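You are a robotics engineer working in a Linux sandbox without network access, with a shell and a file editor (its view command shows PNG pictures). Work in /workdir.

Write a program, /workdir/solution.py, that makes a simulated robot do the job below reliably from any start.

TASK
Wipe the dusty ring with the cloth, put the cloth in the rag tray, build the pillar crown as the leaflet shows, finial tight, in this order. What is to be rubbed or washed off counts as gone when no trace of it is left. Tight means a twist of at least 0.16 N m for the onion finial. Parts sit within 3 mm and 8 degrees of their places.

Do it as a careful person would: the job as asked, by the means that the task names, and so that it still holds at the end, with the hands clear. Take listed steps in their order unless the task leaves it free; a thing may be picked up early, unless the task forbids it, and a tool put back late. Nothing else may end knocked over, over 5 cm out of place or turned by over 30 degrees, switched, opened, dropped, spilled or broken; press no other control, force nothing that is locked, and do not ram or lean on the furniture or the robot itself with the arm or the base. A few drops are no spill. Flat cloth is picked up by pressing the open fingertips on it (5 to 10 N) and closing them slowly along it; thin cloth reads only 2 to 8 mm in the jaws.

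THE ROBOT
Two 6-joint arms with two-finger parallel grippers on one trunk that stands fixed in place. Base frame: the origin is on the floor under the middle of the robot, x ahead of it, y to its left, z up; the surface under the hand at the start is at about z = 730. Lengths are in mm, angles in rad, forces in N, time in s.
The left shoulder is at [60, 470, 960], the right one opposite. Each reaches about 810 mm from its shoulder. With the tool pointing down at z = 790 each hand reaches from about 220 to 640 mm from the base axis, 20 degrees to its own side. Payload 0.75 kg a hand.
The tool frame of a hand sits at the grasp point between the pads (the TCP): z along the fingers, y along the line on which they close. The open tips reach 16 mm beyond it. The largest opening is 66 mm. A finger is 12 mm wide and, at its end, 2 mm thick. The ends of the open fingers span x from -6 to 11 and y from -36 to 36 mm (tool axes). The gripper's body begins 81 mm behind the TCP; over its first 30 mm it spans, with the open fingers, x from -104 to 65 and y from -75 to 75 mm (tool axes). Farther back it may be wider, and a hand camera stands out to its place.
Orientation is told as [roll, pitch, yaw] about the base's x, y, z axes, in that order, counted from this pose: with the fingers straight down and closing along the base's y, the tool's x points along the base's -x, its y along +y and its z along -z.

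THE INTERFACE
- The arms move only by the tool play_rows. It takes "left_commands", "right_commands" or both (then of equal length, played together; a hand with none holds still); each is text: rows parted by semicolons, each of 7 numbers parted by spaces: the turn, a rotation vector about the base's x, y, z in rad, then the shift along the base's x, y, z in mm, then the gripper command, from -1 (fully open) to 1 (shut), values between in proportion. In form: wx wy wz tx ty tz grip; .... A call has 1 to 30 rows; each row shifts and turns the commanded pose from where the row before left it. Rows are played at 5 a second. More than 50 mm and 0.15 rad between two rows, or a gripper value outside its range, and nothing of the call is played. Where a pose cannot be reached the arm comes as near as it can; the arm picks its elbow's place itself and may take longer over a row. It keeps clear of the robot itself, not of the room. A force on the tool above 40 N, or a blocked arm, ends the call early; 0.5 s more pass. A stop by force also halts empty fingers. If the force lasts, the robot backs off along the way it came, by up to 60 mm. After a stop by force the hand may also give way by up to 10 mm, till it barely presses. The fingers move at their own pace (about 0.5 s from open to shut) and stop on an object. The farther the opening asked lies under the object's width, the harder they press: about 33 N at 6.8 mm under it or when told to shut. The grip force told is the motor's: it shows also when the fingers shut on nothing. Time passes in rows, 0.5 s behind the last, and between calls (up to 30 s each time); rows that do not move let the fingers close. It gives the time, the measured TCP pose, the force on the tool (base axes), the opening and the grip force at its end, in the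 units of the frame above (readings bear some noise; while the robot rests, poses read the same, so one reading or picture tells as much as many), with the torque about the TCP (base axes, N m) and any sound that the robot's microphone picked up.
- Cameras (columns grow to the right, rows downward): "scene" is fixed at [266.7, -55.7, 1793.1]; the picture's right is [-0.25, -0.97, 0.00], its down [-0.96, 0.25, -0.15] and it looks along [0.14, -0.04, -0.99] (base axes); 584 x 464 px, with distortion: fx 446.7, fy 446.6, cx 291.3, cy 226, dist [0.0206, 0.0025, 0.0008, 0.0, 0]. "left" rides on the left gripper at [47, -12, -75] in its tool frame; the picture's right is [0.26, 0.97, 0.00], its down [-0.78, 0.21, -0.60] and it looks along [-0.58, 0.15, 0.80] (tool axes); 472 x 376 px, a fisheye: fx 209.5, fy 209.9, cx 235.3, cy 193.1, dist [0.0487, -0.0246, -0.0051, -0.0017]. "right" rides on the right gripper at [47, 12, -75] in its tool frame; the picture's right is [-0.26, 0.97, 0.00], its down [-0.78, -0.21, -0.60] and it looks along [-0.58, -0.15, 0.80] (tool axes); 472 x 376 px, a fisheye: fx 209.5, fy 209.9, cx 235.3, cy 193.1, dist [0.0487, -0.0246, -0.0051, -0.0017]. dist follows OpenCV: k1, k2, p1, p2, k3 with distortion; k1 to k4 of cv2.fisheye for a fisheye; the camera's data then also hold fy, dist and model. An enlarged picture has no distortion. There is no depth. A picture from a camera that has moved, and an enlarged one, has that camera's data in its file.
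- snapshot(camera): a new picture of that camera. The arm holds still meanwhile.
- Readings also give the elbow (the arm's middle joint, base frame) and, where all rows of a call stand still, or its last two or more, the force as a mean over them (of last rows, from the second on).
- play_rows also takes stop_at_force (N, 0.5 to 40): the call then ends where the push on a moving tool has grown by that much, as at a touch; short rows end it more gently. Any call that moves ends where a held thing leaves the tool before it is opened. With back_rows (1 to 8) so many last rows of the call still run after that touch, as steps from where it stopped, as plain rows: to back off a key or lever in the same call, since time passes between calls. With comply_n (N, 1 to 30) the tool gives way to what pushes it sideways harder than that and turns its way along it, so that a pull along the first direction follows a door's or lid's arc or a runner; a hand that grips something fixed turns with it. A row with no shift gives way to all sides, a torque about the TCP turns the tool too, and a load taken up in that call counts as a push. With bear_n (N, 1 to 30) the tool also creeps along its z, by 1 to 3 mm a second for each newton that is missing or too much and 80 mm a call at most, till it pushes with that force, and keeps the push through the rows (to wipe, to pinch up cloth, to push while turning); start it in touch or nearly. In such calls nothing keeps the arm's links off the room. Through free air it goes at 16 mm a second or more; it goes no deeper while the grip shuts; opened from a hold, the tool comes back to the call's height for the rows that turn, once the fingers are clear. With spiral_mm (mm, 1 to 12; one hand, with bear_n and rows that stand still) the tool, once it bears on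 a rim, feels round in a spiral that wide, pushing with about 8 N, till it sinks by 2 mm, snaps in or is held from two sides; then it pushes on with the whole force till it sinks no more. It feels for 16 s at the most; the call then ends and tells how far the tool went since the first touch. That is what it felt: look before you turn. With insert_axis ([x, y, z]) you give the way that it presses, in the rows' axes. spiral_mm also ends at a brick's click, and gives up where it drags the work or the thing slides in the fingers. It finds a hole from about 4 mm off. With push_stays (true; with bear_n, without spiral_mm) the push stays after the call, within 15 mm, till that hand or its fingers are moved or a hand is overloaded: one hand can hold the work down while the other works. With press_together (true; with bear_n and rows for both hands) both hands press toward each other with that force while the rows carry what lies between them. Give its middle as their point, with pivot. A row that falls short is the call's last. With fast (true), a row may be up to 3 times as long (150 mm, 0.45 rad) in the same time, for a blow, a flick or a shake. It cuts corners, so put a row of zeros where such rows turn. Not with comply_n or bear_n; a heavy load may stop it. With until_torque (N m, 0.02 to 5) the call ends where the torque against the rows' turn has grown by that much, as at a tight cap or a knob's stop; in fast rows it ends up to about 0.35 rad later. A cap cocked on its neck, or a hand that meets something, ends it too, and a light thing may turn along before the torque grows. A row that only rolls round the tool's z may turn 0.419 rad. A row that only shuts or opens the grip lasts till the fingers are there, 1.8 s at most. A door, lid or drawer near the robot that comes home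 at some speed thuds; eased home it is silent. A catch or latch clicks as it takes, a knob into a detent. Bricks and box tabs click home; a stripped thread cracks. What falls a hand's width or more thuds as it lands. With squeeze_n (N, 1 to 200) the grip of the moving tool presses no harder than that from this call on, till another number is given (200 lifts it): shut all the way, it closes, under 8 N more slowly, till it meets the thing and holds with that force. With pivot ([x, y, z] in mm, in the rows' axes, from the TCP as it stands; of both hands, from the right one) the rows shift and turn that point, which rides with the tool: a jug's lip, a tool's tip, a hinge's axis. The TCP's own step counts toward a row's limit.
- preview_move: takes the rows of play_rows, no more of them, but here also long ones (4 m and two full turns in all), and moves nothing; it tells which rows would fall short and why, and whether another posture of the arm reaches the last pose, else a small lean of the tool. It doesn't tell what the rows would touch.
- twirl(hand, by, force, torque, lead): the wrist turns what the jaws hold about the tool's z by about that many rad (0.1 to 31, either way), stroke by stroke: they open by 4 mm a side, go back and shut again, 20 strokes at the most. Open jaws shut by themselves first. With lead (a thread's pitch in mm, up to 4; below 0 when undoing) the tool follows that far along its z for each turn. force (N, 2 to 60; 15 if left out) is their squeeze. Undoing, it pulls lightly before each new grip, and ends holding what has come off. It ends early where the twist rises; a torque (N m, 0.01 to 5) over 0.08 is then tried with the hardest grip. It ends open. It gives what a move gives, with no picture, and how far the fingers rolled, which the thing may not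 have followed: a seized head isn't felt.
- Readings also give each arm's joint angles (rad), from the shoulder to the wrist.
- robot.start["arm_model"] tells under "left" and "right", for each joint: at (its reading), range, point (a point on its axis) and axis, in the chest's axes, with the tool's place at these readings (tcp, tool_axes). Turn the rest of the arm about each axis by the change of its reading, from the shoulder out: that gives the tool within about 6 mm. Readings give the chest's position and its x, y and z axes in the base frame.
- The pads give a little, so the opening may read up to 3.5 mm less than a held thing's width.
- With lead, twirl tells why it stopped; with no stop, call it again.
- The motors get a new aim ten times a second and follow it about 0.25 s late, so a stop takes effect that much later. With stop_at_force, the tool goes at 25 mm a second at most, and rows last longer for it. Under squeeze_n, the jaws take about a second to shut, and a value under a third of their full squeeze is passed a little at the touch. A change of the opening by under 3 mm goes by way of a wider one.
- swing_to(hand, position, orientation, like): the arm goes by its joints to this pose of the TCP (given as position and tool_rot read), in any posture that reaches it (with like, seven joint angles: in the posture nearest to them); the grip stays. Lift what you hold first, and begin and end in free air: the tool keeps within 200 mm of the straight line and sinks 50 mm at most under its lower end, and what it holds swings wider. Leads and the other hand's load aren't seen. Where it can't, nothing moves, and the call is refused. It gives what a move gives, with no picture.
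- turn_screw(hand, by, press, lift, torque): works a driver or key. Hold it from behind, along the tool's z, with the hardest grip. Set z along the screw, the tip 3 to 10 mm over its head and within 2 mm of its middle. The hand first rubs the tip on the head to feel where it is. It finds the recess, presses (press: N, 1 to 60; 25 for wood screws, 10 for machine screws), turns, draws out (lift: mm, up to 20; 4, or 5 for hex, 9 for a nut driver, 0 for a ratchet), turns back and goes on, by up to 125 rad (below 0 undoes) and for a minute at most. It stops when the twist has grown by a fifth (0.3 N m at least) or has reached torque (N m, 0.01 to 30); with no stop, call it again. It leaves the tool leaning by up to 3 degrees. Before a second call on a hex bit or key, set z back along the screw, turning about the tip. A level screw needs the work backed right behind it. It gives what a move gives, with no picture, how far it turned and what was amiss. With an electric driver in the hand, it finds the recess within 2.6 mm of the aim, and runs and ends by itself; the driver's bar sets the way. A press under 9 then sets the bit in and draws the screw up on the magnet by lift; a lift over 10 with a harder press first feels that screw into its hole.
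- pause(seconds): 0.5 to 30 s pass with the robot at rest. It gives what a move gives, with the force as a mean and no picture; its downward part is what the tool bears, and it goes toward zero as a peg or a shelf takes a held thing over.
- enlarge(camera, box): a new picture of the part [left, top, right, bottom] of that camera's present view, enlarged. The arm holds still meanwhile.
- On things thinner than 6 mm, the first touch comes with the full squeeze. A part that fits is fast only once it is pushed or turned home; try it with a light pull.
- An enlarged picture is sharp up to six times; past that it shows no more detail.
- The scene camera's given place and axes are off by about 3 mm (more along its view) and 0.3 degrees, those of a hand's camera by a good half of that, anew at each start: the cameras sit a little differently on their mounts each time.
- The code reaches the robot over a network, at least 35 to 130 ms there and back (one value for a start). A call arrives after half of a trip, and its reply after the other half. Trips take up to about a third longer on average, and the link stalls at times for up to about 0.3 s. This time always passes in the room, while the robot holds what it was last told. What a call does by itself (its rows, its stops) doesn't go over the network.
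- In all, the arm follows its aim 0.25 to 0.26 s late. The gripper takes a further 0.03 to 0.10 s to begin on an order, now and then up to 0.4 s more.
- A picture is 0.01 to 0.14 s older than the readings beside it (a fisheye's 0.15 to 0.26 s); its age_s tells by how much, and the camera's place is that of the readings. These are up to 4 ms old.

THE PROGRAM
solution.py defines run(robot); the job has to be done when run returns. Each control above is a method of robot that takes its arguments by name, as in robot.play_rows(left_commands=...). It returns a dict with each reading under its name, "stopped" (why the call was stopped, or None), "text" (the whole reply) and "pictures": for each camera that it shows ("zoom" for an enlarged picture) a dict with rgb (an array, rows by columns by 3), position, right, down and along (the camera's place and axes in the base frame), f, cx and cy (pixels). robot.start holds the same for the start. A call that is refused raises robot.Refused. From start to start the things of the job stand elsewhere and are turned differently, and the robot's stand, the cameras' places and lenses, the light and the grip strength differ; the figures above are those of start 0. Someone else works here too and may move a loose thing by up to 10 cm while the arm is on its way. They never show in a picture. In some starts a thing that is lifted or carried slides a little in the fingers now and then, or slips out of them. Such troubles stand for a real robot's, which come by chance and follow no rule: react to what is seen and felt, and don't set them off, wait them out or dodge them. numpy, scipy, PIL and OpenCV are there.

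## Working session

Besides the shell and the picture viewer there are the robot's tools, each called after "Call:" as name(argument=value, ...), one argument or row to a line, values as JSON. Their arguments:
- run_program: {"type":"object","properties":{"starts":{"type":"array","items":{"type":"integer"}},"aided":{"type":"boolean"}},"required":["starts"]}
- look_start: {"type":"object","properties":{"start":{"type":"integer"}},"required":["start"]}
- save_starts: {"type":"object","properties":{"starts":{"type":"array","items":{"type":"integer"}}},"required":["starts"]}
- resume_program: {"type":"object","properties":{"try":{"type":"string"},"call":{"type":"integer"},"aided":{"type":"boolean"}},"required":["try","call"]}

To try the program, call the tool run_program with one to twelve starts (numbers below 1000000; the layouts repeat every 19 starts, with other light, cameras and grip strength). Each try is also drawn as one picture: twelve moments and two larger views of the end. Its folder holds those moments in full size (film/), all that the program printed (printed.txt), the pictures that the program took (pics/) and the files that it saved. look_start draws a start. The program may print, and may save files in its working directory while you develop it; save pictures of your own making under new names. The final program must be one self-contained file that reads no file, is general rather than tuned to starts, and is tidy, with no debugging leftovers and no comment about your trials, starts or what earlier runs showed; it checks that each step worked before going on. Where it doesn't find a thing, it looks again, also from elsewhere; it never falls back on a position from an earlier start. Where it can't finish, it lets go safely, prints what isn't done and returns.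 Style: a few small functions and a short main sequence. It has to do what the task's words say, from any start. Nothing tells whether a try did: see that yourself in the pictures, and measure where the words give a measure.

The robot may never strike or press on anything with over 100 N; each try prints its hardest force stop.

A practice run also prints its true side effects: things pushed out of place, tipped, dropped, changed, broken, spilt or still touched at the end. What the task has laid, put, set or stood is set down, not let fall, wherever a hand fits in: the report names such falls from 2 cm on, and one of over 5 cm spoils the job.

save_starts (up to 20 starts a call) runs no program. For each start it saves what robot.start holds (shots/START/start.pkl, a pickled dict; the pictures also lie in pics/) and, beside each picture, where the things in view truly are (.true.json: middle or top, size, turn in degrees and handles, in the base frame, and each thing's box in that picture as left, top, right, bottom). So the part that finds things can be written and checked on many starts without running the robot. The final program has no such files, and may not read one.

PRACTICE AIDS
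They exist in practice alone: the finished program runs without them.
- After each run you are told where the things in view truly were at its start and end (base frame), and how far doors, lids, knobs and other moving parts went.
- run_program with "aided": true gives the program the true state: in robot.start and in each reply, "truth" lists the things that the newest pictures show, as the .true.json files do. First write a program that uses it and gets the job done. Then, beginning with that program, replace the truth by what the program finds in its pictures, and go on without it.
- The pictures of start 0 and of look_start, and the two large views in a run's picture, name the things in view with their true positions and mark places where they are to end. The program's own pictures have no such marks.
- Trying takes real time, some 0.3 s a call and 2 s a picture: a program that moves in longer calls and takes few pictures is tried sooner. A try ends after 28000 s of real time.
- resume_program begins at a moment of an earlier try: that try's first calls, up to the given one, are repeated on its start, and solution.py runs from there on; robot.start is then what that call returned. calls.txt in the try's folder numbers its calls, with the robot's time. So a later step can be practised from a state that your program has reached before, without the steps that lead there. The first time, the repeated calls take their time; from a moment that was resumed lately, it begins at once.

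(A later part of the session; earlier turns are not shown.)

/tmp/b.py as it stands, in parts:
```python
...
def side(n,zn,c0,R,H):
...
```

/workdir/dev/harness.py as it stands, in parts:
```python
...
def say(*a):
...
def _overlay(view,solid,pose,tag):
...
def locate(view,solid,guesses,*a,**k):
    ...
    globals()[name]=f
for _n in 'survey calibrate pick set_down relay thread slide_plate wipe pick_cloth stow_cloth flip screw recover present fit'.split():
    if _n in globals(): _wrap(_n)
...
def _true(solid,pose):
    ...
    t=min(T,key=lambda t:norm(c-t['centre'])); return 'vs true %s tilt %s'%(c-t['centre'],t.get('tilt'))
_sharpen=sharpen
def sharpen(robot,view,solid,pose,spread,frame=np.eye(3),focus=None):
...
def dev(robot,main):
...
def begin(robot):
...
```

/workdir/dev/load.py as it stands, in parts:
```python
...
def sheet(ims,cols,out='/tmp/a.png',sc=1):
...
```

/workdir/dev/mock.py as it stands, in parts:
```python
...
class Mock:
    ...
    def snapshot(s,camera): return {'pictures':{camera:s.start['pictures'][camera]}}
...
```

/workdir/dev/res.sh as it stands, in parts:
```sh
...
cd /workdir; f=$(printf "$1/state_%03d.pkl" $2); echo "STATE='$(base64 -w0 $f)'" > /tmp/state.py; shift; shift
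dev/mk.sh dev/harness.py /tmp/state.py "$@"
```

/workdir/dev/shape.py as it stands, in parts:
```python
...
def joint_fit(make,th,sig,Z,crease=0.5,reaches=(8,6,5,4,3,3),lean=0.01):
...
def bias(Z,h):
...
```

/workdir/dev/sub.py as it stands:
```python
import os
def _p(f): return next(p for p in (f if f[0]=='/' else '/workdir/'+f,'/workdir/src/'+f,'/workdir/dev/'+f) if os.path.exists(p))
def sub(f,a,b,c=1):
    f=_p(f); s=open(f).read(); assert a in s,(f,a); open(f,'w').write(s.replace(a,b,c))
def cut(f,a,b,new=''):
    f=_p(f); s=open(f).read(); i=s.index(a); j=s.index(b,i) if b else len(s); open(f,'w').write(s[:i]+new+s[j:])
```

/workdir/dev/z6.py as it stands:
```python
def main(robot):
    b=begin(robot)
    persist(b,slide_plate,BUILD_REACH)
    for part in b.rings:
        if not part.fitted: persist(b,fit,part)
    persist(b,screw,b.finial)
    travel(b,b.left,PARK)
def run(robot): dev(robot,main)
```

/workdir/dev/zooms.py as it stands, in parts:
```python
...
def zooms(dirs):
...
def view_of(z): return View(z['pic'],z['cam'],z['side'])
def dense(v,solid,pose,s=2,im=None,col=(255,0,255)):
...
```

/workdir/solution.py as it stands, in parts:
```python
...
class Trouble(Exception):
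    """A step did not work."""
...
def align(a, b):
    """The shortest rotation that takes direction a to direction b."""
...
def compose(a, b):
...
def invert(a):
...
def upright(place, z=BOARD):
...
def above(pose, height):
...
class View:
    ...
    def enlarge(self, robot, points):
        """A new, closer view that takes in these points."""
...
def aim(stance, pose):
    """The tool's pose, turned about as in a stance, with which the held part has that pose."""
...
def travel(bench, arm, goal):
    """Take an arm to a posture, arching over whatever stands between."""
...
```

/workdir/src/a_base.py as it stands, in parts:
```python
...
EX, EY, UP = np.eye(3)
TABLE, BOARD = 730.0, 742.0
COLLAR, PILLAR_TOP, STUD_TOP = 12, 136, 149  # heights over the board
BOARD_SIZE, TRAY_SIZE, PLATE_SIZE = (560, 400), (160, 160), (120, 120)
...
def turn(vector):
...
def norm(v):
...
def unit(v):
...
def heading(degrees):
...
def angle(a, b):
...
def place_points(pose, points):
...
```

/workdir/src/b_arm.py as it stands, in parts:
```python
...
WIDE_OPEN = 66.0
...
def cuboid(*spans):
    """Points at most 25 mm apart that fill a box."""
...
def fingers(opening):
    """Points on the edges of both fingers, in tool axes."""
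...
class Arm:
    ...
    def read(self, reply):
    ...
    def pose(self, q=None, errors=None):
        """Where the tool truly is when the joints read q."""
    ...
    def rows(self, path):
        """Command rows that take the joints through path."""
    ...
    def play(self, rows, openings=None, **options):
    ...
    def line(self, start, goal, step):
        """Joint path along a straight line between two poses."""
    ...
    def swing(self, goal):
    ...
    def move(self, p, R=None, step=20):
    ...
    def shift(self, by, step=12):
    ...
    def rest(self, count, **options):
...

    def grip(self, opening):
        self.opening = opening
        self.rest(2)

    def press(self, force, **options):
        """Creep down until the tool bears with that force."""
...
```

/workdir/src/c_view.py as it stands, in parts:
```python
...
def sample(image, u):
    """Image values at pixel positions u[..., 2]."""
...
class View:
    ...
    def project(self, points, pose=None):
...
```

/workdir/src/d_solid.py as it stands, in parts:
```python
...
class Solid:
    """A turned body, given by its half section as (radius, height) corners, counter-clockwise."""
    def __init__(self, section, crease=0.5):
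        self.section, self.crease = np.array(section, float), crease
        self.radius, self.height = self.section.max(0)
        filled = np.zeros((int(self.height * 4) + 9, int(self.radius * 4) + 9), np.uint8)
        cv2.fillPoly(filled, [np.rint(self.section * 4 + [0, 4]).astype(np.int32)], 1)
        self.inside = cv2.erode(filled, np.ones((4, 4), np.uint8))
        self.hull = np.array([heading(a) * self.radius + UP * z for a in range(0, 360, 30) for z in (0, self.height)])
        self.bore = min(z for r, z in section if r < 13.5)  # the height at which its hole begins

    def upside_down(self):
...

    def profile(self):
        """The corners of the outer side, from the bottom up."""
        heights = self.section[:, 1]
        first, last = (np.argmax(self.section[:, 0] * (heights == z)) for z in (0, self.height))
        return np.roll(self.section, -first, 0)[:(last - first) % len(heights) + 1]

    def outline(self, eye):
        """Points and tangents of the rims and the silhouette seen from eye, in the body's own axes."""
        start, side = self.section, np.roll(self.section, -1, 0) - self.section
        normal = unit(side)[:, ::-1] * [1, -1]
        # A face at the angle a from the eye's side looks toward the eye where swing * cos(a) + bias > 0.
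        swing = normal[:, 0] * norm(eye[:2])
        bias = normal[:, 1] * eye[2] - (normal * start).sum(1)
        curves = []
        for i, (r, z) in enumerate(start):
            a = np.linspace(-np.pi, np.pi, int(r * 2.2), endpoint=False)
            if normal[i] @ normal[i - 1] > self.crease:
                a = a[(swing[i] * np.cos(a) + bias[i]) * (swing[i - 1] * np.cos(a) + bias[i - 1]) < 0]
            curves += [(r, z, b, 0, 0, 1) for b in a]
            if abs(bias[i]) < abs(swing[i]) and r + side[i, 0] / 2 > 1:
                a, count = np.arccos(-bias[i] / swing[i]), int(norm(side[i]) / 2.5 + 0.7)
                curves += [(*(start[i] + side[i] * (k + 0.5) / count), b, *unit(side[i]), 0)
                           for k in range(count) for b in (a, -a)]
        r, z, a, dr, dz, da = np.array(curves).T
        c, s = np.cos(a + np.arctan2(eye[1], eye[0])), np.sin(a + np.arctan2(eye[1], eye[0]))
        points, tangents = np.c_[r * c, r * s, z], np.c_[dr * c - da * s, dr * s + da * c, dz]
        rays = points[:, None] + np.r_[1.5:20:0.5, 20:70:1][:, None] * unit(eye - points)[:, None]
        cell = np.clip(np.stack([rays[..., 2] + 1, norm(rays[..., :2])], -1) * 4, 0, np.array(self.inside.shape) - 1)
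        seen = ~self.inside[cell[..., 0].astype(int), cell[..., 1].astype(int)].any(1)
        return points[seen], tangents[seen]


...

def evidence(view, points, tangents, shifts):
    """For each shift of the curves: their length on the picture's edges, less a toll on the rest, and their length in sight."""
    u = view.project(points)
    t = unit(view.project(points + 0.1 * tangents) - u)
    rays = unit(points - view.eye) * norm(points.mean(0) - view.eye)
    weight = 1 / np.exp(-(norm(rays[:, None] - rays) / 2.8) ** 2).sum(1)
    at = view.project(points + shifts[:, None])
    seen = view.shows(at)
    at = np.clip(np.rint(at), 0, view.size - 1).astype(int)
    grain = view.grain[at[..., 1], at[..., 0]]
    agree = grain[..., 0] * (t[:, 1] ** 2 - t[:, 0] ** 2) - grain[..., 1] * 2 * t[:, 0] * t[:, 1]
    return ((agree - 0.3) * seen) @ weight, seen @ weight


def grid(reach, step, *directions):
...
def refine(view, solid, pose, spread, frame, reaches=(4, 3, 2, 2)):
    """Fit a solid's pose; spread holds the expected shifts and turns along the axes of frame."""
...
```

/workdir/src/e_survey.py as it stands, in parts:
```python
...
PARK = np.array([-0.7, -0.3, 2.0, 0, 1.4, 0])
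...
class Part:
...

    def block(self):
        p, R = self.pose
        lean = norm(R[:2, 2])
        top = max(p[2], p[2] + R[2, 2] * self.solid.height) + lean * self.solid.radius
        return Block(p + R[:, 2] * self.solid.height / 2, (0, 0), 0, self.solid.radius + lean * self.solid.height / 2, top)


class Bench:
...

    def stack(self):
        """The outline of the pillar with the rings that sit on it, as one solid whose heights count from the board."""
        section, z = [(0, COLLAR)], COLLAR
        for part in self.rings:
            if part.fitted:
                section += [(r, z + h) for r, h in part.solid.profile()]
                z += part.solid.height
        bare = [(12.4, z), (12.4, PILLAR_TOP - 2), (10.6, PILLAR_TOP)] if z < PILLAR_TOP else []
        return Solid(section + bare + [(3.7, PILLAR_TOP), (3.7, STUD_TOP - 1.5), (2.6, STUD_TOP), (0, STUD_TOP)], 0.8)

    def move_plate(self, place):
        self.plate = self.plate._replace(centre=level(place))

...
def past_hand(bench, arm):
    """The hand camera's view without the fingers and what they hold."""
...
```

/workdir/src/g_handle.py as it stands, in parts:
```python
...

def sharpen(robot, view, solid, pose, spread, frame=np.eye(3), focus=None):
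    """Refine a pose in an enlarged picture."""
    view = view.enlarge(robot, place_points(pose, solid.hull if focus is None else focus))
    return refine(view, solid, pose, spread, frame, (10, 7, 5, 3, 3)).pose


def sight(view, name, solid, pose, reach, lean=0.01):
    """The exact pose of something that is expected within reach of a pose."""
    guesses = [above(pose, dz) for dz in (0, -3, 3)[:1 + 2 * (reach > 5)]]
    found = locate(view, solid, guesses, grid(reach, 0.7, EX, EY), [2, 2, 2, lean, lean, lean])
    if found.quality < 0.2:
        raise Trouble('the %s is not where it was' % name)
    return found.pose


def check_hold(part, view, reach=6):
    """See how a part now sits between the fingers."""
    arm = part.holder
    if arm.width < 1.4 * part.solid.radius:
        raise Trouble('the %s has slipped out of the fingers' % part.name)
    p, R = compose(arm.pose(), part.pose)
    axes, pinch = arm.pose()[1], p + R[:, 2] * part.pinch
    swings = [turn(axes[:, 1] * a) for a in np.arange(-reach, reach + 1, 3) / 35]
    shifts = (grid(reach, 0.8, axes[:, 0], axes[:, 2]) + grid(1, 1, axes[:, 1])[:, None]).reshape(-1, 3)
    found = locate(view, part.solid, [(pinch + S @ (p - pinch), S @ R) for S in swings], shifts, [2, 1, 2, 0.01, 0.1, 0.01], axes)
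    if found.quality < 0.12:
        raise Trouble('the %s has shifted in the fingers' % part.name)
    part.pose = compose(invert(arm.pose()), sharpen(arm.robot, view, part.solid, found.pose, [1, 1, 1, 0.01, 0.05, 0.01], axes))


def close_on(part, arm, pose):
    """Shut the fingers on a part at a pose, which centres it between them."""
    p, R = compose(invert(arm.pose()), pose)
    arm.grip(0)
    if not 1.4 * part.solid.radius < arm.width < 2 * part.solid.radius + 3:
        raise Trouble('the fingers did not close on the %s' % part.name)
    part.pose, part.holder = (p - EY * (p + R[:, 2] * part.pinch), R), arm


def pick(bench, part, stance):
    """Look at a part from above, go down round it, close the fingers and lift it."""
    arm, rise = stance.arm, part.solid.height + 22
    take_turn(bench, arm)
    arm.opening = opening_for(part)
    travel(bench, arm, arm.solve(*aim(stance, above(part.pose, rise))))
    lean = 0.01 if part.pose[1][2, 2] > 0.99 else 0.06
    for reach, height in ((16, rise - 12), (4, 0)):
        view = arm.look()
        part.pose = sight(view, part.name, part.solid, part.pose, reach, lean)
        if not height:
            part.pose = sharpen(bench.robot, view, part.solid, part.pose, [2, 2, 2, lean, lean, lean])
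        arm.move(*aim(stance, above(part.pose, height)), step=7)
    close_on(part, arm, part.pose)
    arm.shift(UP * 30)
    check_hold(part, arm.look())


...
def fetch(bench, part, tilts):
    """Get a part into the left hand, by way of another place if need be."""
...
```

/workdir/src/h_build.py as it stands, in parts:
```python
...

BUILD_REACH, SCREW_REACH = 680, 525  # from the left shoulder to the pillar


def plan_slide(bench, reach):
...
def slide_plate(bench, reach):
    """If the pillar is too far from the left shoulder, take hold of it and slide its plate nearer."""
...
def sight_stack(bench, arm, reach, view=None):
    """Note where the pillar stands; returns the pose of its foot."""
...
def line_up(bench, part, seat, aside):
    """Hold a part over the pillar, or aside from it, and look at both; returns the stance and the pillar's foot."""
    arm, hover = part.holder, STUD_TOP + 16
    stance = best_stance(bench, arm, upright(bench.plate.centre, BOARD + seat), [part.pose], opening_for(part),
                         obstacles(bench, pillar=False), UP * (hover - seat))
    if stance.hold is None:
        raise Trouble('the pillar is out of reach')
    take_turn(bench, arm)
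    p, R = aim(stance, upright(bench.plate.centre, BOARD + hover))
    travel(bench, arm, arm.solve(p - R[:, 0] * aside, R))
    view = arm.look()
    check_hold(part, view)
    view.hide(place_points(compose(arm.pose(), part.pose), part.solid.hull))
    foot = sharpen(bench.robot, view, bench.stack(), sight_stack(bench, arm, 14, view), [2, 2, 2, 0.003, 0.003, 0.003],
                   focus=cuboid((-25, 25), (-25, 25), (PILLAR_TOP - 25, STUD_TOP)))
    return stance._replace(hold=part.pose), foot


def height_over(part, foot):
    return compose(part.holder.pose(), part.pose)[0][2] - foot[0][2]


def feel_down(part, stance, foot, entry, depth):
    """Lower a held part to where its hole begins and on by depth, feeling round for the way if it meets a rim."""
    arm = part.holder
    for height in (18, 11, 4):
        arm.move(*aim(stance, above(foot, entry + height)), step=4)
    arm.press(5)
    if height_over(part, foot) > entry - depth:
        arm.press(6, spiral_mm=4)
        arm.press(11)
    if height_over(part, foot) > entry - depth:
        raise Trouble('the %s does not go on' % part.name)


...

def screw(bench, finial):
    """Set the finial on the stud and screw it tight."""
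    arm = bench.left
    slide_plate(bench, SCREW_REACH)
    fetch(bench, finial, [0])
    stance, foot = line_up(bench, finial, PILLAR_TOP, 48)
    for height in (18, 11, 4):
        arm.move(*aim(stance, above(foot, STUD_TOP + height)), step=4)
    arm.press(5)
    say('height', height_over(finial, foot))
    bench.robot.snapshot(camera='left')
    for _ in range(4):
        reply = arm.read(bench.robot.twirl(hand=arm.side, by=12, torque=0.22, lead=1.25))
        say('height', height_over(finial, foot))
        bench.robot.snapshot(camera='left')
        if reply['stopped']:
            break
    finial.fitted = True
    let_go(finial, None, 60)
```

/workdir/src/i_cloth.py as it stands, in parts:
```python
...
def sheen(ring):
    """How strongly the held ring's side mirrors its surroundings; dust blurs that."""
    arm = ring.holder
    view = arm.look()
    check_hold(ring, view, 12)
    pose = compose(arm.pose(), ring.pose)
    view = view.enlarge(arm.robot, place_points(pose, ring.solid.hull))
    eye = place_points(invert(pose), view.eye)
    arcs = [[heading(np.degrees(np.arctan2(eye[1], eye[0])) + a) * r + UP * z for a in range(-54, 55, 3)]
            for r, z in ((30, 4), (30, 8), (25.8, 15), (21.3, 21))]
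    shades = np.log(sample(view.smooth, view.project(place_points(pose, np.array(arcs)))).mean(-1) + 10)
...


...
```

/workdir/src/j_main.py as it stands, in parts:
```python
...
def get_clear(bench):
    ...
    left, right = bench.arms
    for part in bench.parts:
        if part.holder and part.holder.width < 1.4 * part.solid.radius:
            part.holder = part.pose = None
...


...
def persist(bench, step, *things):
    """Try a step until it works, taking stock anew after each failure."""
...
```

View /tmp/a.png

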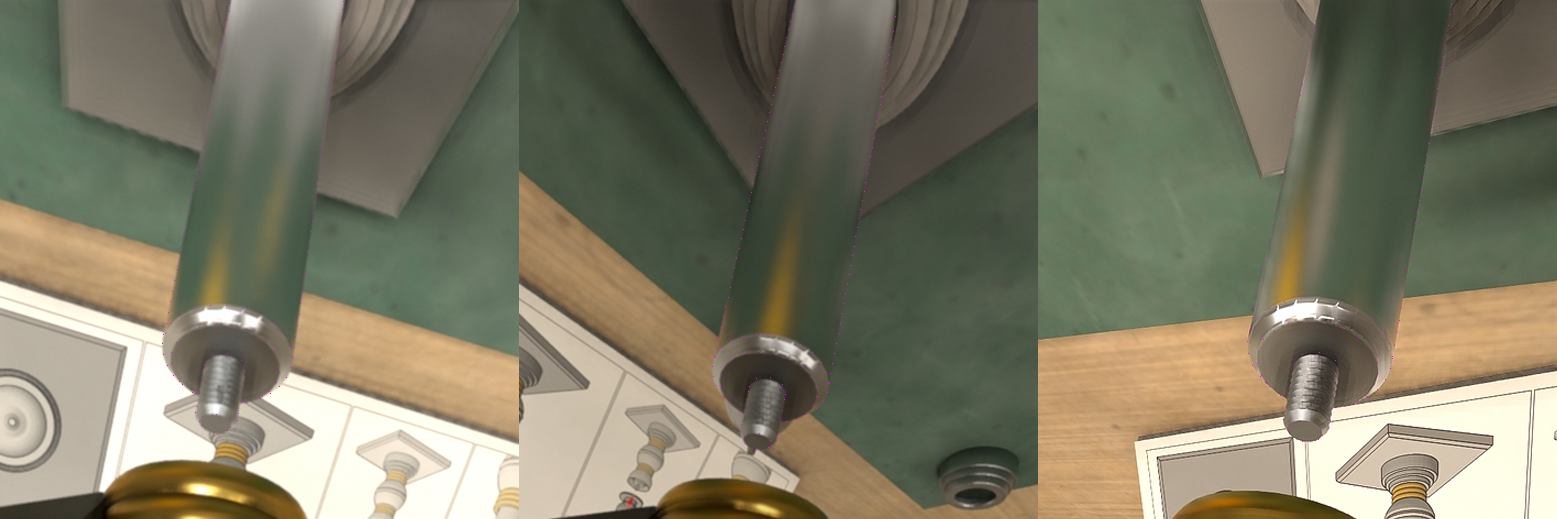

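```bash
cd /workdir && cat > /tmp/e.py <<'E'
exec(open('/workdir/dev/sub.py').read())
sub('a_base.py','12, 136, 149','12, 137, 149')
cut('d_solid.py',"        filled = np.zeros(","        self.hull =","""        self.inside = np.zeros((int(self.height * 5) + 12, int(self.radius * 5) + 12), np.uint8)
        cv2.fillPoly(self.inside, [np.rint(self.section * 5 + [0, 5]).astype(np.int32)], 1)
""")
sub('d_solid.py',"for r, z in section if r < 13.5)","for r, z in section if r < 14)")
sub('d_solid.py',"[::-1])\n\n    def profile","[::-1], self.crease)\n\n    def profile")
cut('d_solid.py',"            curves += [(r, z, b, 0, 0, 1)","def evidence","""            curves += [(r, z, b, 0, 0, 1, *unit(normal[i] + normal[i - 1])) for b in a]
            if abs(bias[i]) < abs(swing[i]) and r + side[i, 0] / 2 > 1:
                a, count = np.arccos(-bias[i] / swing[i]), int(norm(side[i]) / 2.5 + 0.7)
                curves += [(*(start[i] + side[i] * (k + 0.5) / count), b, *unit(side[i]), 0, *normal[i])
                           for k in range(count) for b in (a, -a)]
        r, z, a, dr, dz, da, nr, nz = np.array(curves).T
        c, s = np.cos(a + np.arctan2(eye[1], eye[0])), np.sin(a + np.arctan2(eye[1], eye[0]))
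        points, tangents = np.c_[r * c, r * s, z], np.c_[dr * c - da * s, dr * s + da * c, dz]
        clear = points + 0.4 * np.c_[nr * c, nr * s, nz]
        rays = clear[:, None] + np.arange(0.6, 65, 0.6)[:, None] * unit(eye - points)[:, None]
        cell = np.clip(np.rint(np.stack([rays[..., 2] + 1, norm(rays[..., :2])], -1) * 5), 0, np.array(self.inside.shape) - 1)
        seen = ~self.inside[cell[..., 0].astype(int), cell[..., 1].astype(int)].any(1)
        return points[seen], tangents[seen]


def arc(radius, height, first, last, count):
    a = np.radians(np.linspace(first, last, count))
    return list(np.round(np.c_[radius * np.cos(a), height + radius * np.sin(a)], 1))


def stepped_ring(a, b, c, sheet=0.7):
    outer = [(a, 0), (a, 12.1), (b, 12.1), (b, 18.2), (c, 18.2), (c, 24), (13.1, 24)]
    return Solid([(a - sheet, 0), *outer, (13.1, 24 - sheet), *np.subtract(outer[-2:0:-1], sheet)])


def mirrored(half, height):
    \"\"\"A ring with a chamfered bore whose upper half mirrors the lower one.\"\"\"
    half = [(13.05, 0.8), (13.85, 0), *half]
    return Solid(half + [(r, height - z) for r, z in half[::-1]], 0.8)


WIDE_RING, NARROW_RING = stepped_ring(30.05, 25.6, 21.5), stepped_ring(24.9, 22.5, 19.8)
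FLIPPED_RING = NARROW_RING.upside_down()
BAND = mirrored([(17.4, 0), (18.15, 1), (18.35, 2.7), (18.15, 4.3), (17.4, 5.3), (18.15, 6.3), (18.35, 7.9)], 16)
GLOBE = mirrored([*arc(27.45, 22, -53.3, -5.4, 6), (28.4, 21)], 44)
FINIAL = Solid([(0, 0), (26.8, 0), (26.8, 3.5), (14.2, 3.5), (14.2, 13), *arc(21.1, 31.5, -54, 54, 9),
                (7, 53.5), (3.8, 60), (1.8, 67), (0, 67)])


""")
cut('e_survey.py','    def stack(self)','    def move_plate','''    def stack(self, bare=False):
        """The pillar with the rings on it, or only its bare length, as one solid whose heights count from the board."""
        section, z = [], COLLAR
        for part in self.rings:
            if part.fitted:
                section += [(r, z + h) for r, h in part.solid.profile()]
                z += part.solid.height
        z = min(z, PILLAR_TOP - 2.5)
        section = [] if bare else [(r, h) for r, h in section if h <= z or r > 20]
        section += [(12.5, z), (12.5, PILLAR_TOP - 2.1), (10.4, PILLAR_TOP), (3.9, PILLAR_TOP), (3.9, STUD_TOP - 1.5), (2.9, STUD_TOP)]
        return Solid([(0, section[0][1]), *section, (0, STUD_TOP)], 0.8)

''')
E
python3 /tmp/e.py; cat > /tmp/t.py <<'E'
exec(open('dev/shape.py').read())
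import time
Z=zooms(glob.glob('runs/033_*'))
S={'r30h24':WIDE_RING,'r25h24':NARROW_RING,'r18h16':BAND,'r28h44':GLOBE,'r26h67':FINIAL}
for z in sorted(Z,key=lambda z:z['tag']):
    if z['tag'] not in S or not z['held'] or z['tilt'] is None: continue
    s=FLIPPED_RING if z['tag']=='r25h24' and z['tilt']>100 else S[z['tag']]; v=view_of(z); p,R=z['pose']; ax=z['tool'][1]; c=p+R[:,2]*s.height/2; t0=time.time()
    F=[refine(v,s,(c+T@(p-c),T@R),[1,1,1,.01,.04,.01],ax,(10,7,5,3,3)) for T in [turn(ax[:,1]*a) for a in (-.12,-.06,0,.06,.12)]]
    f=max(F,key=lambda f:f.score); c=f.pose[0]+f.pose[1][:,2]*s.height/2
    print(z['tag'],z['dir'][9:],z['call'],'q%.2f'%f.quality,'true',z['tilt'],'tilt %.1f'%angle(f.pose[1][:,2],UP),'all',[(round(angle(x.pose[1][:,2],UP)),round(x.score)) for x in F],'%.1fs'%(time.time()-t0))
E
python3 /tmp/t.py
```

```text
r18h16 start4 95 q0.49 true 2 tilt 1.8 all [(7, 1), (3, 9), (2, 21), (2, 21), (4, 6)] 0.4s
r18h16 start4 99 q0.49 true 0 tilt 0.1 all [(7, 3), (5, 5), (0, 20), (0, 20), (5, 5)] 0.4s
r18h16 start4 142 q0.47 true 1 tilt 1.3 all [(7, 1), (5, 7), (1, 20), (1, 20), (5, 3)] 0.4s
r18h16 start4 145 q0.46 true 1 tilt 0.8 all [(7, 3), (4, 8), (1, 19), (1, 19), (5, 3)] 0.4s
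r18h16 start14 76 q0.51 true 0 tilt 0.5 all [(8, -1), (4, 9), (0, 21), (0, 21), (5, 1)] 0.3s
r18h16 start14 80 q0.50 true 1 tilt 0.5 all [(7, 2), (4, 4), (0, 21), (0, 21), (4, 4)] 0.4s
r18h16 start14 124 q0.51 true 0 tilt 0.7 all [(4, 6), (3, 9), (1, 21), (1, 17), (5, 1)] 0.4s
r18h16 start14 127 q0.51 true 2 tilt 1.7 all [(5, 4), (4, 9), (2, 21), (1, 17), (4, 4)] 0.4s
r18h16 start3 86 q0.50 true 0 tilt 0.4 all [(7, 1), (2, 6), (0, 21), (0, 21), (4, 4)] 0.4s
r18h16 start3 89 q0.51 true 0 tilt 0.2 all [(4, 1), (2, 8), (0, 21), (1, 17), (6, 2)] 0.4s
r18h16 start3 116 q0.46 true 21 tilt 21.2 all [(14, 0), (18, 1), (21, 16), (21, 16), (27, -2)] 0.4s
r25h24 start4 166 q0.31 true 0 tilt 1.1 all [(4, -2), (1, 16), (1, 16), (4, 8), (7, 4)] 0.6s
r25h24 start4 176 q0.29 true 127 tilt 52.8 all [(47, 0), (52, 19), (53, 21), (54, 16), (56, 11)] 0.6s
r25h24 start4 180 q0.30 true 179 tilt 1.1 all [(5, 9), (1, 18), (1, 22), (3, 9), (8, 4)] 0.7s
r25h24 start4 197 q0.26 true 180 tilt 0.8 all [(8, -1), (2, 6), (1, 14), (0, 12), (2, 6)] 0.6s
r25h24 start4 201 q0.29 true 179 tilt 0.5 all [(5, -2), (0, 13), (0, 16), (1, 12), (5, -3)] 0.6s
r25h24 start14 147 q0.32 true 1 tilt 1.1 all [(4, -5), (1, 16), (1, 17), (4, 10), (6, 5)] 0.6s
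r25h24 start14 158 q0.30 true 127 tilt 53.2 all [(48, 5), (51, 15), (53, 22), (54, 20), (57, 6)] 0.7s
r25h24 start14 162 q0.30 true 179 tilt 1.5 all [(6, 7), (2, 16), (2, 22), (3, 12), (7, 4)] 0.7s
r25h24 start14 179 q0.21 true 180 tilt 0.5 all [(8, -3), (1, 7), (0, 11), (1, 9), (2, 5)] 0.6s
r25h24 start14 182 q0.28 true 179 tilt 0.7 all [(8, -3), (3, 4), (1, 12), (1, 15), (3, 7)] 0.6s
r26h67 start4 248 q0.38 true 0 tilt 0.9 all [(4, 19), (3, 18), (1, 23), (1, 23), (1, 23)] 0.3s
r26h67 start4 251 q0.40 true 1 tilt 0.2 all [(5, 21), (4, 20), (2, 23), (1, 24), (0, 24)] 0.4s
r26h67 start4 286 q0.43 true 1 tilt 2.6 all [(7, 10), (3, 20), (3, 20), (3, 21), (2, 20)] 0.4s
r26h67 start4 289 q0.43 true 3 tilt 0.6 all [(6, 7), (1, 20), (0, 20), (0, 20), (2, 18)] 0.3s
r26h67 start14 201 q0.37 true 0 tilt 1.5 all [(4, 18), (2, 18), (1, 23), (1, 23), (1, 23)] 0.3s
r26h67 start14 204 q0.32 true 0 tilt 0.1 all [(5, 13), (4, 16), (3, 18), (2, 18), (0, 20)] 0.3s
r26h67 start14 218 q0.43 true 1 tilt 2.0 all [(7, 10), (3, 20), (2, 20), (1, 19), (0, 18)] 0.3s
r26h67 start14 221 q0.43 true 3 tilt 0.8 all [(8, 9), (1, 20), (1, 20), (1, 20), (2, 19)] 0.3s
r28h44 start4 118 q0.34 true 0 tilt 5.0 all [(2, 11), (5, 12), (5, 12), (5, 12), (8, 11)] 0.4s
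r28h44 start4 121 q0.36 true 5 tilt 3.5 all [(9, 11), (5, 13), (4, 12), (2, 12), (3, 13)] 0.3s
r28h44 start14 101 q0.36 true 1 tilt 0.6 all [(5, 10), (1, 13), (1, 13), (2, 13), (6, 13)] 0.4s
r28h44 start14 104 q0.37 true 1 tilt 1.6 all [(5, 6), (1, 14), (2, 14), (5, 11), (8, 11)] 0.4s
r28h44 start3 137 q0.34 true 1 tilt 0.7 all [(5, 8), (1, 13), (2, 13), (2, 13), (4, 9)] 0.4s
r28h44 start3 140 q0.39 true 1 tilt 1.3 all [(1, 15), (2, 14), (8, 11), (11, 13), (11, 13)] 0.4s
r30h24 start4 71 q0.19 true 0 tilt 1.1 all [(2, 0), (1, 13), (2, 11), (4, 8), (7, 4)] 0.8s
r30h24 start4 74 q0.26 true 3 tilt 1.7 all [(3, 15), (2, 17), (1, 14), (5, 5), (9, -4)] 0.7s
r30h24 start14 52 q0.28 true 0 tilt 0.6 all [(2, 5), (1, 19), (1, 16), (4, 13), (7, 6)] 0.7s
r30h24 start14 56 q0.19 true 2 tilt 1.9 all [(4, 0), (2, 13), (1, 11), (2, 7), (4, 5)] 0.8s
r30h24 start3 64 q0.22 true 0 tilt 0.1 all [(6, 0), (0, 16), (1, 15), (1, 10), (5, 7)] 0.9s
r30h24 start3 67 q0.24 true 0 tilt 1.0 all [(2, -2), (0, 14), (1, 16), (3, 11), (7, 7)] 0.8s
```

```bash
cd /workdir && cat > /tmp/t.py <<'E'
exec(open('dev/shape.py').read())
Z=zooms(glob.glob('runs/033_*')); rows=[]
for z in Z:
    if z['tag']!='r28h44' or z['tilt']>1: continue
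    v=view_of(z); p,R=z['pose']; f=refine(v,GLOBE,(p+(R[:,2]-UP)*22,np.eye(3)),[1,1,1,.004,.004,.004],np.eye(3),(10,7,5,3,3)); p=f.pose[0]
    a0=np.degrees(np.arctan2(*(v.eye-p)[1::-1])); zs=np.arange(8,44,.1); S=GLOBE.profile(); r=np.interp(zs,S[:,1],S[:,0])
    P=np.array([[heading(a0+a)*rr+UP*zz for a in np.arange(-55,55,.6)] for rr,zz in zip(r,zs)])
    im=sample(v.rgb,v.project(place_points(f.pose,P)))[::-1,:,::-1].astype(np.uint8).copy()
    for zz in range(10,44,2): cv2.line(im,(0,int((43.9-zz)*10)),(14 if zz==22 else 5,int((43.9-zz)*10)),(0,0,255))
    rows.append(im); print(z['call'],z['held'],f.quality)
sheet(rows,8)
E
python3 /tmp/t.py
```

```text
113 False 0.3067970108430238
118 True 0.3073080679010586
96 False 0.40141722207037067
101 True 0.3578962275129619
104 True 0.3318792328161727
132 False 0.3914700491246302
137 True 0.3566376695778098
140 True 0.374681361491606
```

View /tmp/a.png

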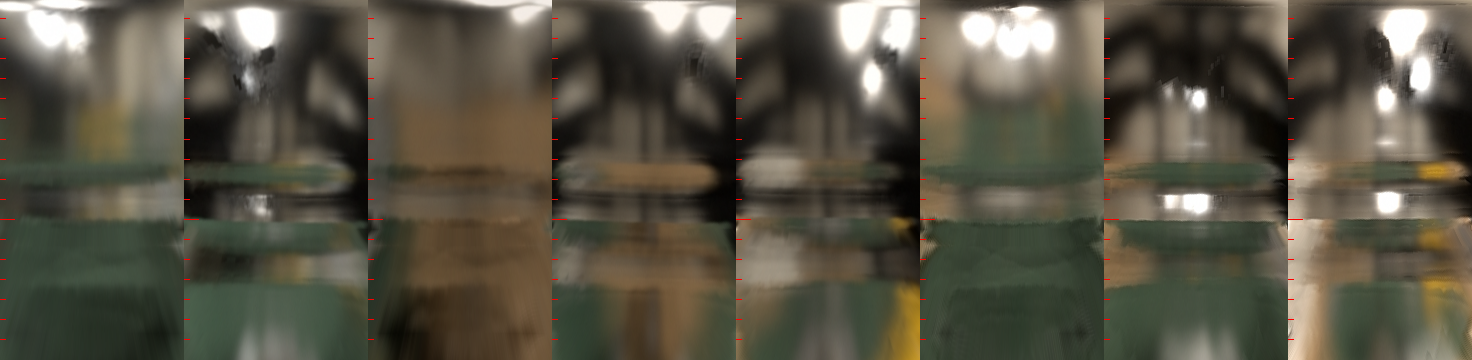

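```bash
cd /workdir && cat > /tmp/t.py <<'E'
exec(open('dev/shape.py').read())
Z=[z for z in zooms(glob.glob('runs/033_*')) if z['tag']=='r28h44']
def globe(t,z=None):
    Rs,Rr,w,wg,rg=t
    half=[(13.05,.8),(13.85,0),*[(Rs*np.cos(a),22+Rs*np.sin(a)) for a in np.linspace(-np.arcsin(22/Rs),-np.arcsin(w/Rs),6)],(rg,22-wg)]
    return half+[(Rr,22)]+[(r,44-h) for r,h in half[::-1]]
G=[z for z in Z if z['tilt']<2]
for z in G: z['pose']=refine(view_of(z),GLOBE,(z['pose'][0]+(z['pose'][1][:,2]-UP)*22,np.eye(3)),[1,1,1,.004,.004,.004],np.eye(3),(10,7,5,3,3)).pose
t=joint_fit(globe,[27.45,28.3,5.8,3.4,26.2],[.01,.4,.4,.4,.4],G,crease=.92,lean=.008)
s=Solid(globe(t),.92)
for z in Z:
    v=view_of(z); p,R=z['pose']; ax=z['tool'][1]; c=p+R[:,2]*22
    F=[refine(v,s,(c+T@(p-c),T@R),[1,1,1,.01,.04,.01],ax,(10,7,5,3,3)) for T in [turn(ax[:,1]*a) for a in (-.18,-.12,-.06,0,.06,.12,.18)]]
    f=max(F,key=lambda f:f.score); c=f.pose[0]+f.pose[1][:,2]*22
    print(z['dir'][9:],z['call'],'q%.2f'%f.quality,'true',z['tilt'],'tilt %.1f'%angle(f.pose[1][:,2],UP),'all',[(round(angle(x.pose[1][:,2],UP)),round(x.score)) for x in F],c-z['true'])
E
python3 /tmp/t.py
```

```text
theta [27.45 28.24  5.92  3.41 26.29] share 0.55
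start4 113 q0.33 true 0 tilt 0.1 all [(10, 9), (7, 14), (2, 18), (0, 20), (0, 20), (6, 6), (11, 6)] [ 8.86 -6.61  2.4 ]
start4 118 q0.34 true 0 tilt 0.7 all [(10, 3), (7, 8), (2, 17), (1, 20), (5, 11), (6, 10), (9, 11)] [ 8.6  -6.6   1.95]
start4 121 q0.35 true 5 tilt 4.8 all [(15, 5), (11, 9), (8, 12), (5, 21), (2, 12), (2, 15), (5, 12)] [10.13 -3.24  1.2 ]
start14 96 q0.43 true 0 tilt 0.2 all [(10, 13), (5, 19), (0, 25), (0, 25), (0, 25), (4, 15), (10, 10)] [-6.07  1.26  1.39]
start14 101 q0.34 true 1 tilt 0.9 all [(11, 5), (7, 11), (2, 17), (1, 20), (2, 11), (6, 10), (8, 11)] [-6.41  0.99  1.19]
start14 104 q0.35 true 1 tilt 0.8 all [(9, 5), (6, 9), (1, 17), (1, 21), (3, 14), (7, 11), (10, 10)] [-5.    0.13  1.25]
start3 132 q0.38 true 0 tilt 0.2 all [(9, 12), (6, 18), (1, 21), (0, 22), (0, 22), (5, 13), (9, 11)] [1.08 1.23 1.84]
start3 137 q0.33 true 1 tilt 0.7 all [(11, 5), (7, 9), (3, 15), (1, 20), (2, 14), (4, 11), (12, 11)] [0.46 1.85 1.78]
start3 140 q0.43 true 1 tilt 0.5 all [(11, 5), (6, 10), (1, 21), (0, 26), (3, 12), (6, 15), (11, 10)] [1.81 0.97 1.86]
```

```bash
cd /workdir && cat > /tmp/e.py <<'E'
exec(open('/workdir/dev/sub.py').read())
sub('d_solid.py',"def mirrored(half, height):","def mirrored(half, height, crease):")
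sub('d_solid.py',"half[::-1]], 0.8)","half[::-1] if z < height / 2], crease)")
sub('d_solid.py',"(18.35, 7.9)], 16)","(18.35, 8)], 16, 0.8)")
sub('d_solid.py',"GLOBE = mirrored([*arc(27.45, 22, -53.3, -5.4, 6), (28.4, 21)], 44)","GLOBE = mirrored([*arc(27.45, 22, -53.3, -12.4, 6), (26.3, 18.6), (28.25, 22)], 44, 0.92)")
E
python3 /tmp/e.py; cat > /tmp/t.py <<'E'
exec(open('dev/shape.py').read())
Z=[z for z in zooms(glob.glob('runs/033_*')) if z['tag']=='r26h67']
g=lambda d,c:[z for z in Z if z['dir'].endswith(d) and z['call']==c][0]
sheet([dense(view_of(z),FINIAL,z['pose'],1.1) for z in (g('t4',243),g('t14',201),g('t14',221))],3)
E
python3 /tmp/t.py
```

```text
(no output)
```

View /tmp/a.png

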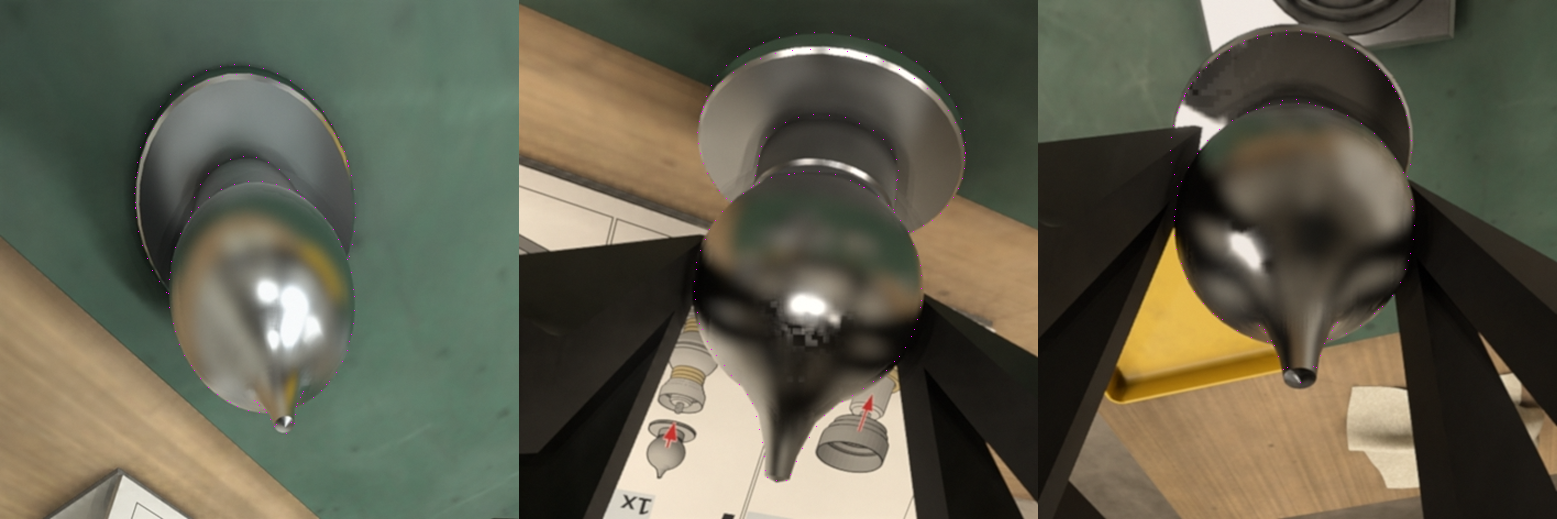

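```bash
cd /workdir && cat > /tmp/t.py <<'E'
exec(open('dev/shape.py').read())
Z=[z for z in zooms(glob.glob('runs/033_*')) if z['tag']=='r26h67']
def fin(t,z=None):
    R,h,rn,hn,Rs,zc,r1,r2,r3,rt,ht,e=t
    return [(0,0),(R,0),(R,h-e),(R-e,h),(rn,h),(rn,hn),*[(Rs*np.cos(a),zc+Rs*np.sin(a)) for a in np.radians(np.linspace(-54,46,9))],(r1,51),(r2,55),(r3,59.5),(rt,ht),(0,67)]
for z in Z:
    if z['tilt']<1: z['pose']=z['pose'][0]+(z['pose'][1][:,2]-UP)*22,np.eye(3); z['lean']=.006
t=joint_fit(fin,[26.6,3.7,14.2,13,21.1,31.5,9.5,6,3.9,1.9,66,.6],[.01,.5,.5,.7,.5,.7,1,1,1,.4,.5,.3],Z,crease=.8,lean=.03)
s=Solid(fin(t),.8)
for z in Z:
    v=view_of(z); p,R=z['pose']; ax=z['tool'][1]; c=p+R[:,2]*31
    F=[refine(v,s,(c+T@(p-c),T@R),[1,1,1,.02,.04,.02],ax,(10,7,5,3,3)) for T in [turn(ax[:,1]*a) for a in (-.1,-.05,0,.05,.1)]]
    f=max(F,key=lambda f:f.score); c=f.pose[0]+f.pose[1][:,2]*33.5
    print(z['dir'][9:],z['call'],'q%.2f'%f.quality,'true',z['tilt'],'tilt %.1f'%angle(f.pose[1][:,2],UP),'all',[(round(angle(x.pose[1][:,2],UP)),round(x.score)) for x in F],c-z['true'])
E
python3 /tmp/t.py
```

```text
theta [26.6   3.09 13.86 12.77 21.18 31.65  9.05  5.57  3.69  2.01 66.05  0.17] share 0.63
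start4 243 q0.47 true 0 tilt 0.5 all [(3, 25), (1, 25), (0, 25), (0, 25), (0, 25)] [10.44 -3.99  2.98]
start4 248 q0.43 true 0 tilt 0.3 all [(2, 23), (0, 26), (0, 26), (0, 26), (0, 26)] [10.81 -3.79  2.39]
start4 251 q0.44 true 1 tilt 0.9 all [(4, 21), (1, 27), (1, 27), (1, 27), (1, 27)] [ 9.94 -4.08  0.74]
start4 261 q0.45 true 0 tilt 1.0 all [(1, 23), (1, 23), (1, 22), (1, 21), (0, 21)] [11.58 -5.74  0.48]
start4 281 q0.45 true 0 tilt 1.2 all [(1, 22), (1, 23), (0, 20), (0, 20), (0, 21)] [11.52 -5.62  0.74]
start4 286 q0.44 true 1 tilt 0.4 all [(1, 21), (1, 22), (1, 22), (1, 22), (0, 22)] [11.87 -5.74  2.67]
start4 289 q0.47 true 3 tilt 1.4 all [(1, 23), (1, 23), (2, 23), (2, 23), (3, 21)] [12.15 -2.33  1.04]
start14 196 q0.44 true 0 tilt 2.5 all [(3, 23), (3, 23), (1, 23), (1, 23), (1, 23)] [-7.27  0.34  0.48]
start14 201 q0.43 true 0 tilt 1.0 all [(1, 21), (1, 26), (1, 26), (1, 26), (1, 26)] [-7.95  0.17  0.19]
start14 204 q0.37 true 0 tilt 0.3 all [(4, 19), (0, 23), (0, 23), (0, 22), (0, 22)] [-5.93  0.27  0.79]
start14 213 q0.46 true 0 tilt 0.7 all [(1, 22), (1, 23), (1, 23), (1, 23), (1, 24)] [-7.45  0.6   1.24]
start14 218 q0.44 true 1 tilt 1.1 all [(1, 21), (1, 21), (1, 21), (1, 21), (1, 21)] [-7.28  0.19  1.17]
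start14 221 q0.42 true 3 tilt 3.5 all [(1, 21), (1, 21), (1, 21), (1, 21), (3, 21)] [-4.64 -0.76  1.04]
```

```bash
cd /workdir && cat > /tmp/e.py <<'E'
exec(open('/workdir/dev/sub.py').read())
cut('d_solid.py','FINIAL = Solid','def evidence','''FINIAL = Solid([(0, 0), (26.6, 0), (26.6, 3.1), (13.9, 3.1), (13.9, 12.8), *arc(21.2, 31.6, -54, 46, 9),
                (9, 51), (5.6, 55), (3.7, 59.5), (2, 66), (0, 67)], 0.8)


''')
# parts know their width between the pads
sub('e_survey.py','''    def block(self):
        p, R = self.pose
        lean''','''    def fills(self, width):
        """Whether fingers that stand this far apart can be holding it."""
        girth = 2 * np.interp(self.pinch, *self.solid.profile().T[::-1])
        return girth - 8 < width < 2 * self.solid.radius + 3

    def block(self):
        p, R = self.pose
        lean''')
sub('j_main.py',"part.holder and part.holder.width < 1.4 * part.solid.radius","part.holder and not part.fills(part.holder.width)")
cut('g_handle.py','def sharpen(','def sight(','''def sharpen(robot, view, solid, guesses, spread, frame=np.eye(3), focus=None):
    """Refine the guessed poses in an enlarged picture and return the best."""
    view = view.enlarge(robot, place_points(guesses[0], solid.hull if focus is None else focus))
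    return max((refine(view, solid, pose, spread, frame, (10, 7, 5, 3, 3)) for pose in guesses), key=lambda f: f.score).pose


''')
cut('g_handle.py','def check_hold','def close_on','''def swung(part, pose, axis, most, step):
    """A pose and its neighbours, turned by up to so many degrees about the line on which the part is pinched."""
    p, R = pose
    pinch = p + R[:, 2] * part.pinch
    swings = [turn(axis * np.radians(a)) for a in sorted(np.arange(-most, most + 1, step), key=abs)]
    return [(pinch + S @ (p - pinch), S @ R) for S in swings]


def check_hold(part, view):
    """See how a part now sits between the fingers."""
    arm = part.holder
    if not part.fills(arm.width):
        raise Trouble('the %s has slipped out of the fingers' % part.name)
    pose, axes = compose(arm.pose(), part.pose), arm.pose()[1]
    for reach, swing in ((5, 10), (14, 60)):
        shifts = (grid(reach, 1, axes[:, 0], axes[:, 2]) + grid(1, 1, axes[:, 1])[:, None]).reshape(-1, 3)
        found = locate(view, part.solid, swung(part, pose, axes[:, 1], swing, 5), shifts, [2, 1, 2, 0.02, 0.1, 0.02], axes)
        if found.quality > 0.2:
            break
    if found.quality < 0.1:
        raise Trouble('the %s has shifted in the fingers' % part.name)
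    pose = sharpen(arm.robot, view, part.solid, swung(part, found.pose, axes[:, 1], 9, 3), [1, 1, 1, 0.015, 0.04, 0.015], axes)
    part.pose = compose(invert(arm.pose()), pose)


''')
sub('g_handle.py',"if not 1.4 * part.solid.radius < arm.width < 2 * part.solid.radius + 3:","if not part.fills(arm.width):")
sub('g_handle.py',"sharpen(bench.robot, view, part.solid, part.pose, [2","sharpen(bench.robot, view, part.solid, [part.pose], [2")
sub('i_cloth.py',"check_hold(ring, view, 12)","check_hold(ring, view)")
cut('h_build.py',"    foot = sharpen(","def height_over","""    foot = sharpen(bench.robot, view, bench.stack(part is not bench.finial), [sight_stack(bench, arm, 14, view)],
                   [2, 2, 2, 0.006, 0.006, 0.006], focus=cuboid((-25, 25), (-25, 25), (PILLAR_TOP - 25, STUD_TOP)))
    return stance._replace(hold=part.pose), foot


def along(pose, height):
    return compose(pose, (UP * height, np.eye(3)))


""")
sub('h_build.py',"aim(stance, above(foot, entry + height))","aim(stance, along(foot, entry + height))")
cut('h_build.py','def screw(',None,'''def roll_to(arm, goal, step=0.14, **options):
    """Turn the wrist's last joint alone; tells whether something stopped it."""
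    path = np.linspace(arm.q, np.r_[arm.q[:5], goal], int(abs(goal - arm.q[5]) / step) + 2)[1:]
    reply = arm.play(arm.rows(list(path)), **options)
    say('roll', goal, options, 'q5', arm.q[5], 'T', reply['left_ft_torque'], 'F', arm.force, 'p', arm.pose()[0], 'w', arm.width, reply['left_finger_force'])
    return bool(reply['stopped'])


def start_finial(bench, finial):
    """Set the finial on the stud and turn it until the thread holds it."""
    arm = bench.left
    slide_plate(bench, SCREW_REACH)
    fetch(bench, finial, [0])
    stance, foot = line_up(bench, finial, PILLAR_TOP, 48)
    for height in (18, 11, 4):
        arm.move(*aim(stance, along(foot, STUD_TOP + height)), step=4)
    arm.press(4)
    say('height', height_over(finial, foot))
    bench.robot.snapshot(camera='left')
    roll_to(arm, -WRIST_END, bear_n=3, until_torque=0.1)
    say('height', height_over(finial, foot))
    finial.pose, finial.holder, finial.fitted = compose(arm.pose(), finial.pose), None, True


def regrip(bench, finial):
    """Let go of the finial, wind the wrist back, and take hold again squarely on its axis."""
    arm = bench.left
    arm.grip(WIDE_OPEN)
    roll_to(arm, WRIST_END)
    arm.rest(3)
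    finial.pose = sight(past_hand(bench, arm), finial.name, FINIAL, upright(finial.pose[0], finial.pose[0][2]), 6, 0.003)
    R = arm.pose()[1]
    arm.move(finial.pose[0] + UP * (finial.pinch + 4), align(R[:, 2], -UP) @ R, step=3)
    arm.grip(0, squeeze_n=10)


def tighten(bench, finial):
    arm = bench.left
    for _ in range(12):
        regrip(bench, finial)
        if roll_to(arm, -WRIST_END + 0.5, until_torque=0.08):
            break
    bench.robot.snapshot(camera='left')
    arm.grip(0, squeeze_n=200)
    for _ in range(6):
        roll_to(arm, arm.q[5] - 0.04, 0.015)
        if abs(arm.rest(3)['left_ft_torque'][2]) > 0.27:
            break
    bench.robot.snapshot(camera='left')
    arm.grip(WIDE_OPEN)
    arm.shift(UP * 60)


''')
sub('h_build.py',"  # from the left shoulder to the pillar\n","  # from the left shoulder to the pillar\nWRIST_END = 2.85\n")
sub('b_arm.py','''    def grip(self, opening):
        self.opening = opening
        self.rest(2)''','''    def grip(self, opening, **options):
        self.opening = opening
        self.rest(2, **options)''')
cut('harness.py','_sharpen=sharpen','_press=','''def sharpen(robot,view,solid,guesses,spread,frame=np.eye(3),focus=None):
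    pose=guesses[0]; view=view.enlarge(robot,place_points(pose,solid.hull if focus is None else focus))
    r=max((refine(view,solid,g,spread,frame,(10,7,5,3,3)) for g in guesses),key=lambda f:f.score); tag='Zr%dh%d'%(solid.radius,solid.height)
    say(' zoom q%.2f'%r.quality,r.pose[0],'moved',r.pose[0]-pose[0],'lean',np.degrees(r.pose[1][:2,2]),_true(solid,r.pose)); _overlay(view,solid,r.pose,tag)
    return r.pose
''')
sub('harness.py',"flip screw recover","flip start_finial tighten recover")
sub('z6.py',"persist(b,screw,b.finial)","persist(b,start_finial,b.finial); tighten(b,b.finial)")
E
python3 /tmp/e.py; cat > dev/z7.py <<'E'
def main(robot):
    b=begin(robot)
    start_finial(b,b.finial); tighten(b,b.finial)
    travel(b,b.left,PARK)
def run(robot): dev(robot,main)
E
ls runs/033_start14/state_2*; ls runs/033_start4/state_2[5-9]*; grep -n "pick finial" runs/033_start14/log.txt; dev/res.sh runs/033_start4 275 dev/z7.py; python3 -m pyflakes solution.py | grep -v "redefinition" | head
```

```text
runs/033_start14/state_201.pkl
runs/033_start14/state_208.pkl
runs/033_start4/state_255.pkl
runs/033_start4/state_263.pkl
runs/033_start4/state_268.pkl
runs/033_start4/state_275.pkl
147: 190   417     pick finial cost 2.8 left tilt 35 az 10
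162: 208   465   pick finial cost 0.1 left tilt 0 az -50
python3.13: No module named pyflakes
```

Call:
resume_program(
  try="033_start4",
  call=275,
  aided=true,
)

```text
start 4: the program ran to its end; ended at 620 s after 3 calls; force stops 4, the hardest at 40 N; side effects: crown vase on the floor; crown finial is still touched; picture: runs/034_start4/film.png
truly, at the start (base frame, mm): cloth middle [502.0, -311.0, 741.0]; dusty ring middle [431.0, 264.0, 754.0], turned -17.0 degrees; rag tray top [333.0, -80.0, 746.0], turned -90.0 degrees; pillar plate middle [503.0, 80.0, 816.0], turned -90.0 degrees; brass band middle [400.0, 136.0, 750.0], turned 57.0 degrees; ribbed globe middle [327.0, 145.0, 764.0], turned -154.0 degrees; brass band middle [561.0, 302.0, 750.0], turned 165.0 degrees; bright ring middle [347.0, 318.0, 754.0], turned -165.0 degrees; onion finial middle [563.0, -113.0, 775.0], turned -12.0 degrees; rag tray middle [333.0, -80.0, 754.0], turned -90.0 degrees; green job board middle [413.0, 110.0, 736.0], turned -90.0 degrees
truly, at the end (base frame, mm): cloth middle [502.0, -311.0, 741.0]; dusty ring middle [282.0, -6.0, 766.0], turned -92.0 degrees; rag tray top [184.0, -168.0, 722.0], turned -25.0 degrees; pillar plate middle [282.0, -6.0, 816.0], turned -117.0 degrees; brass band middle [282.0, -6.0, 786.0], turned 169.0 degrees; brass band middle [648.0, 54.0, 738.0], turned -89.0 degrees; bright ring middle [349.0, 319.0, 754.0], turned -165.0 degrees; onion finial middle [214.0, -176.0, 773.0], turned 64.0 degrees; green job board middle [415.0, 110.0, 736.0], turned -90.0 degrees; rag tray middle [179.0, -168.0, 729.0], turned -25.0 degrees
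TROUBLE the finial is not where it was
```

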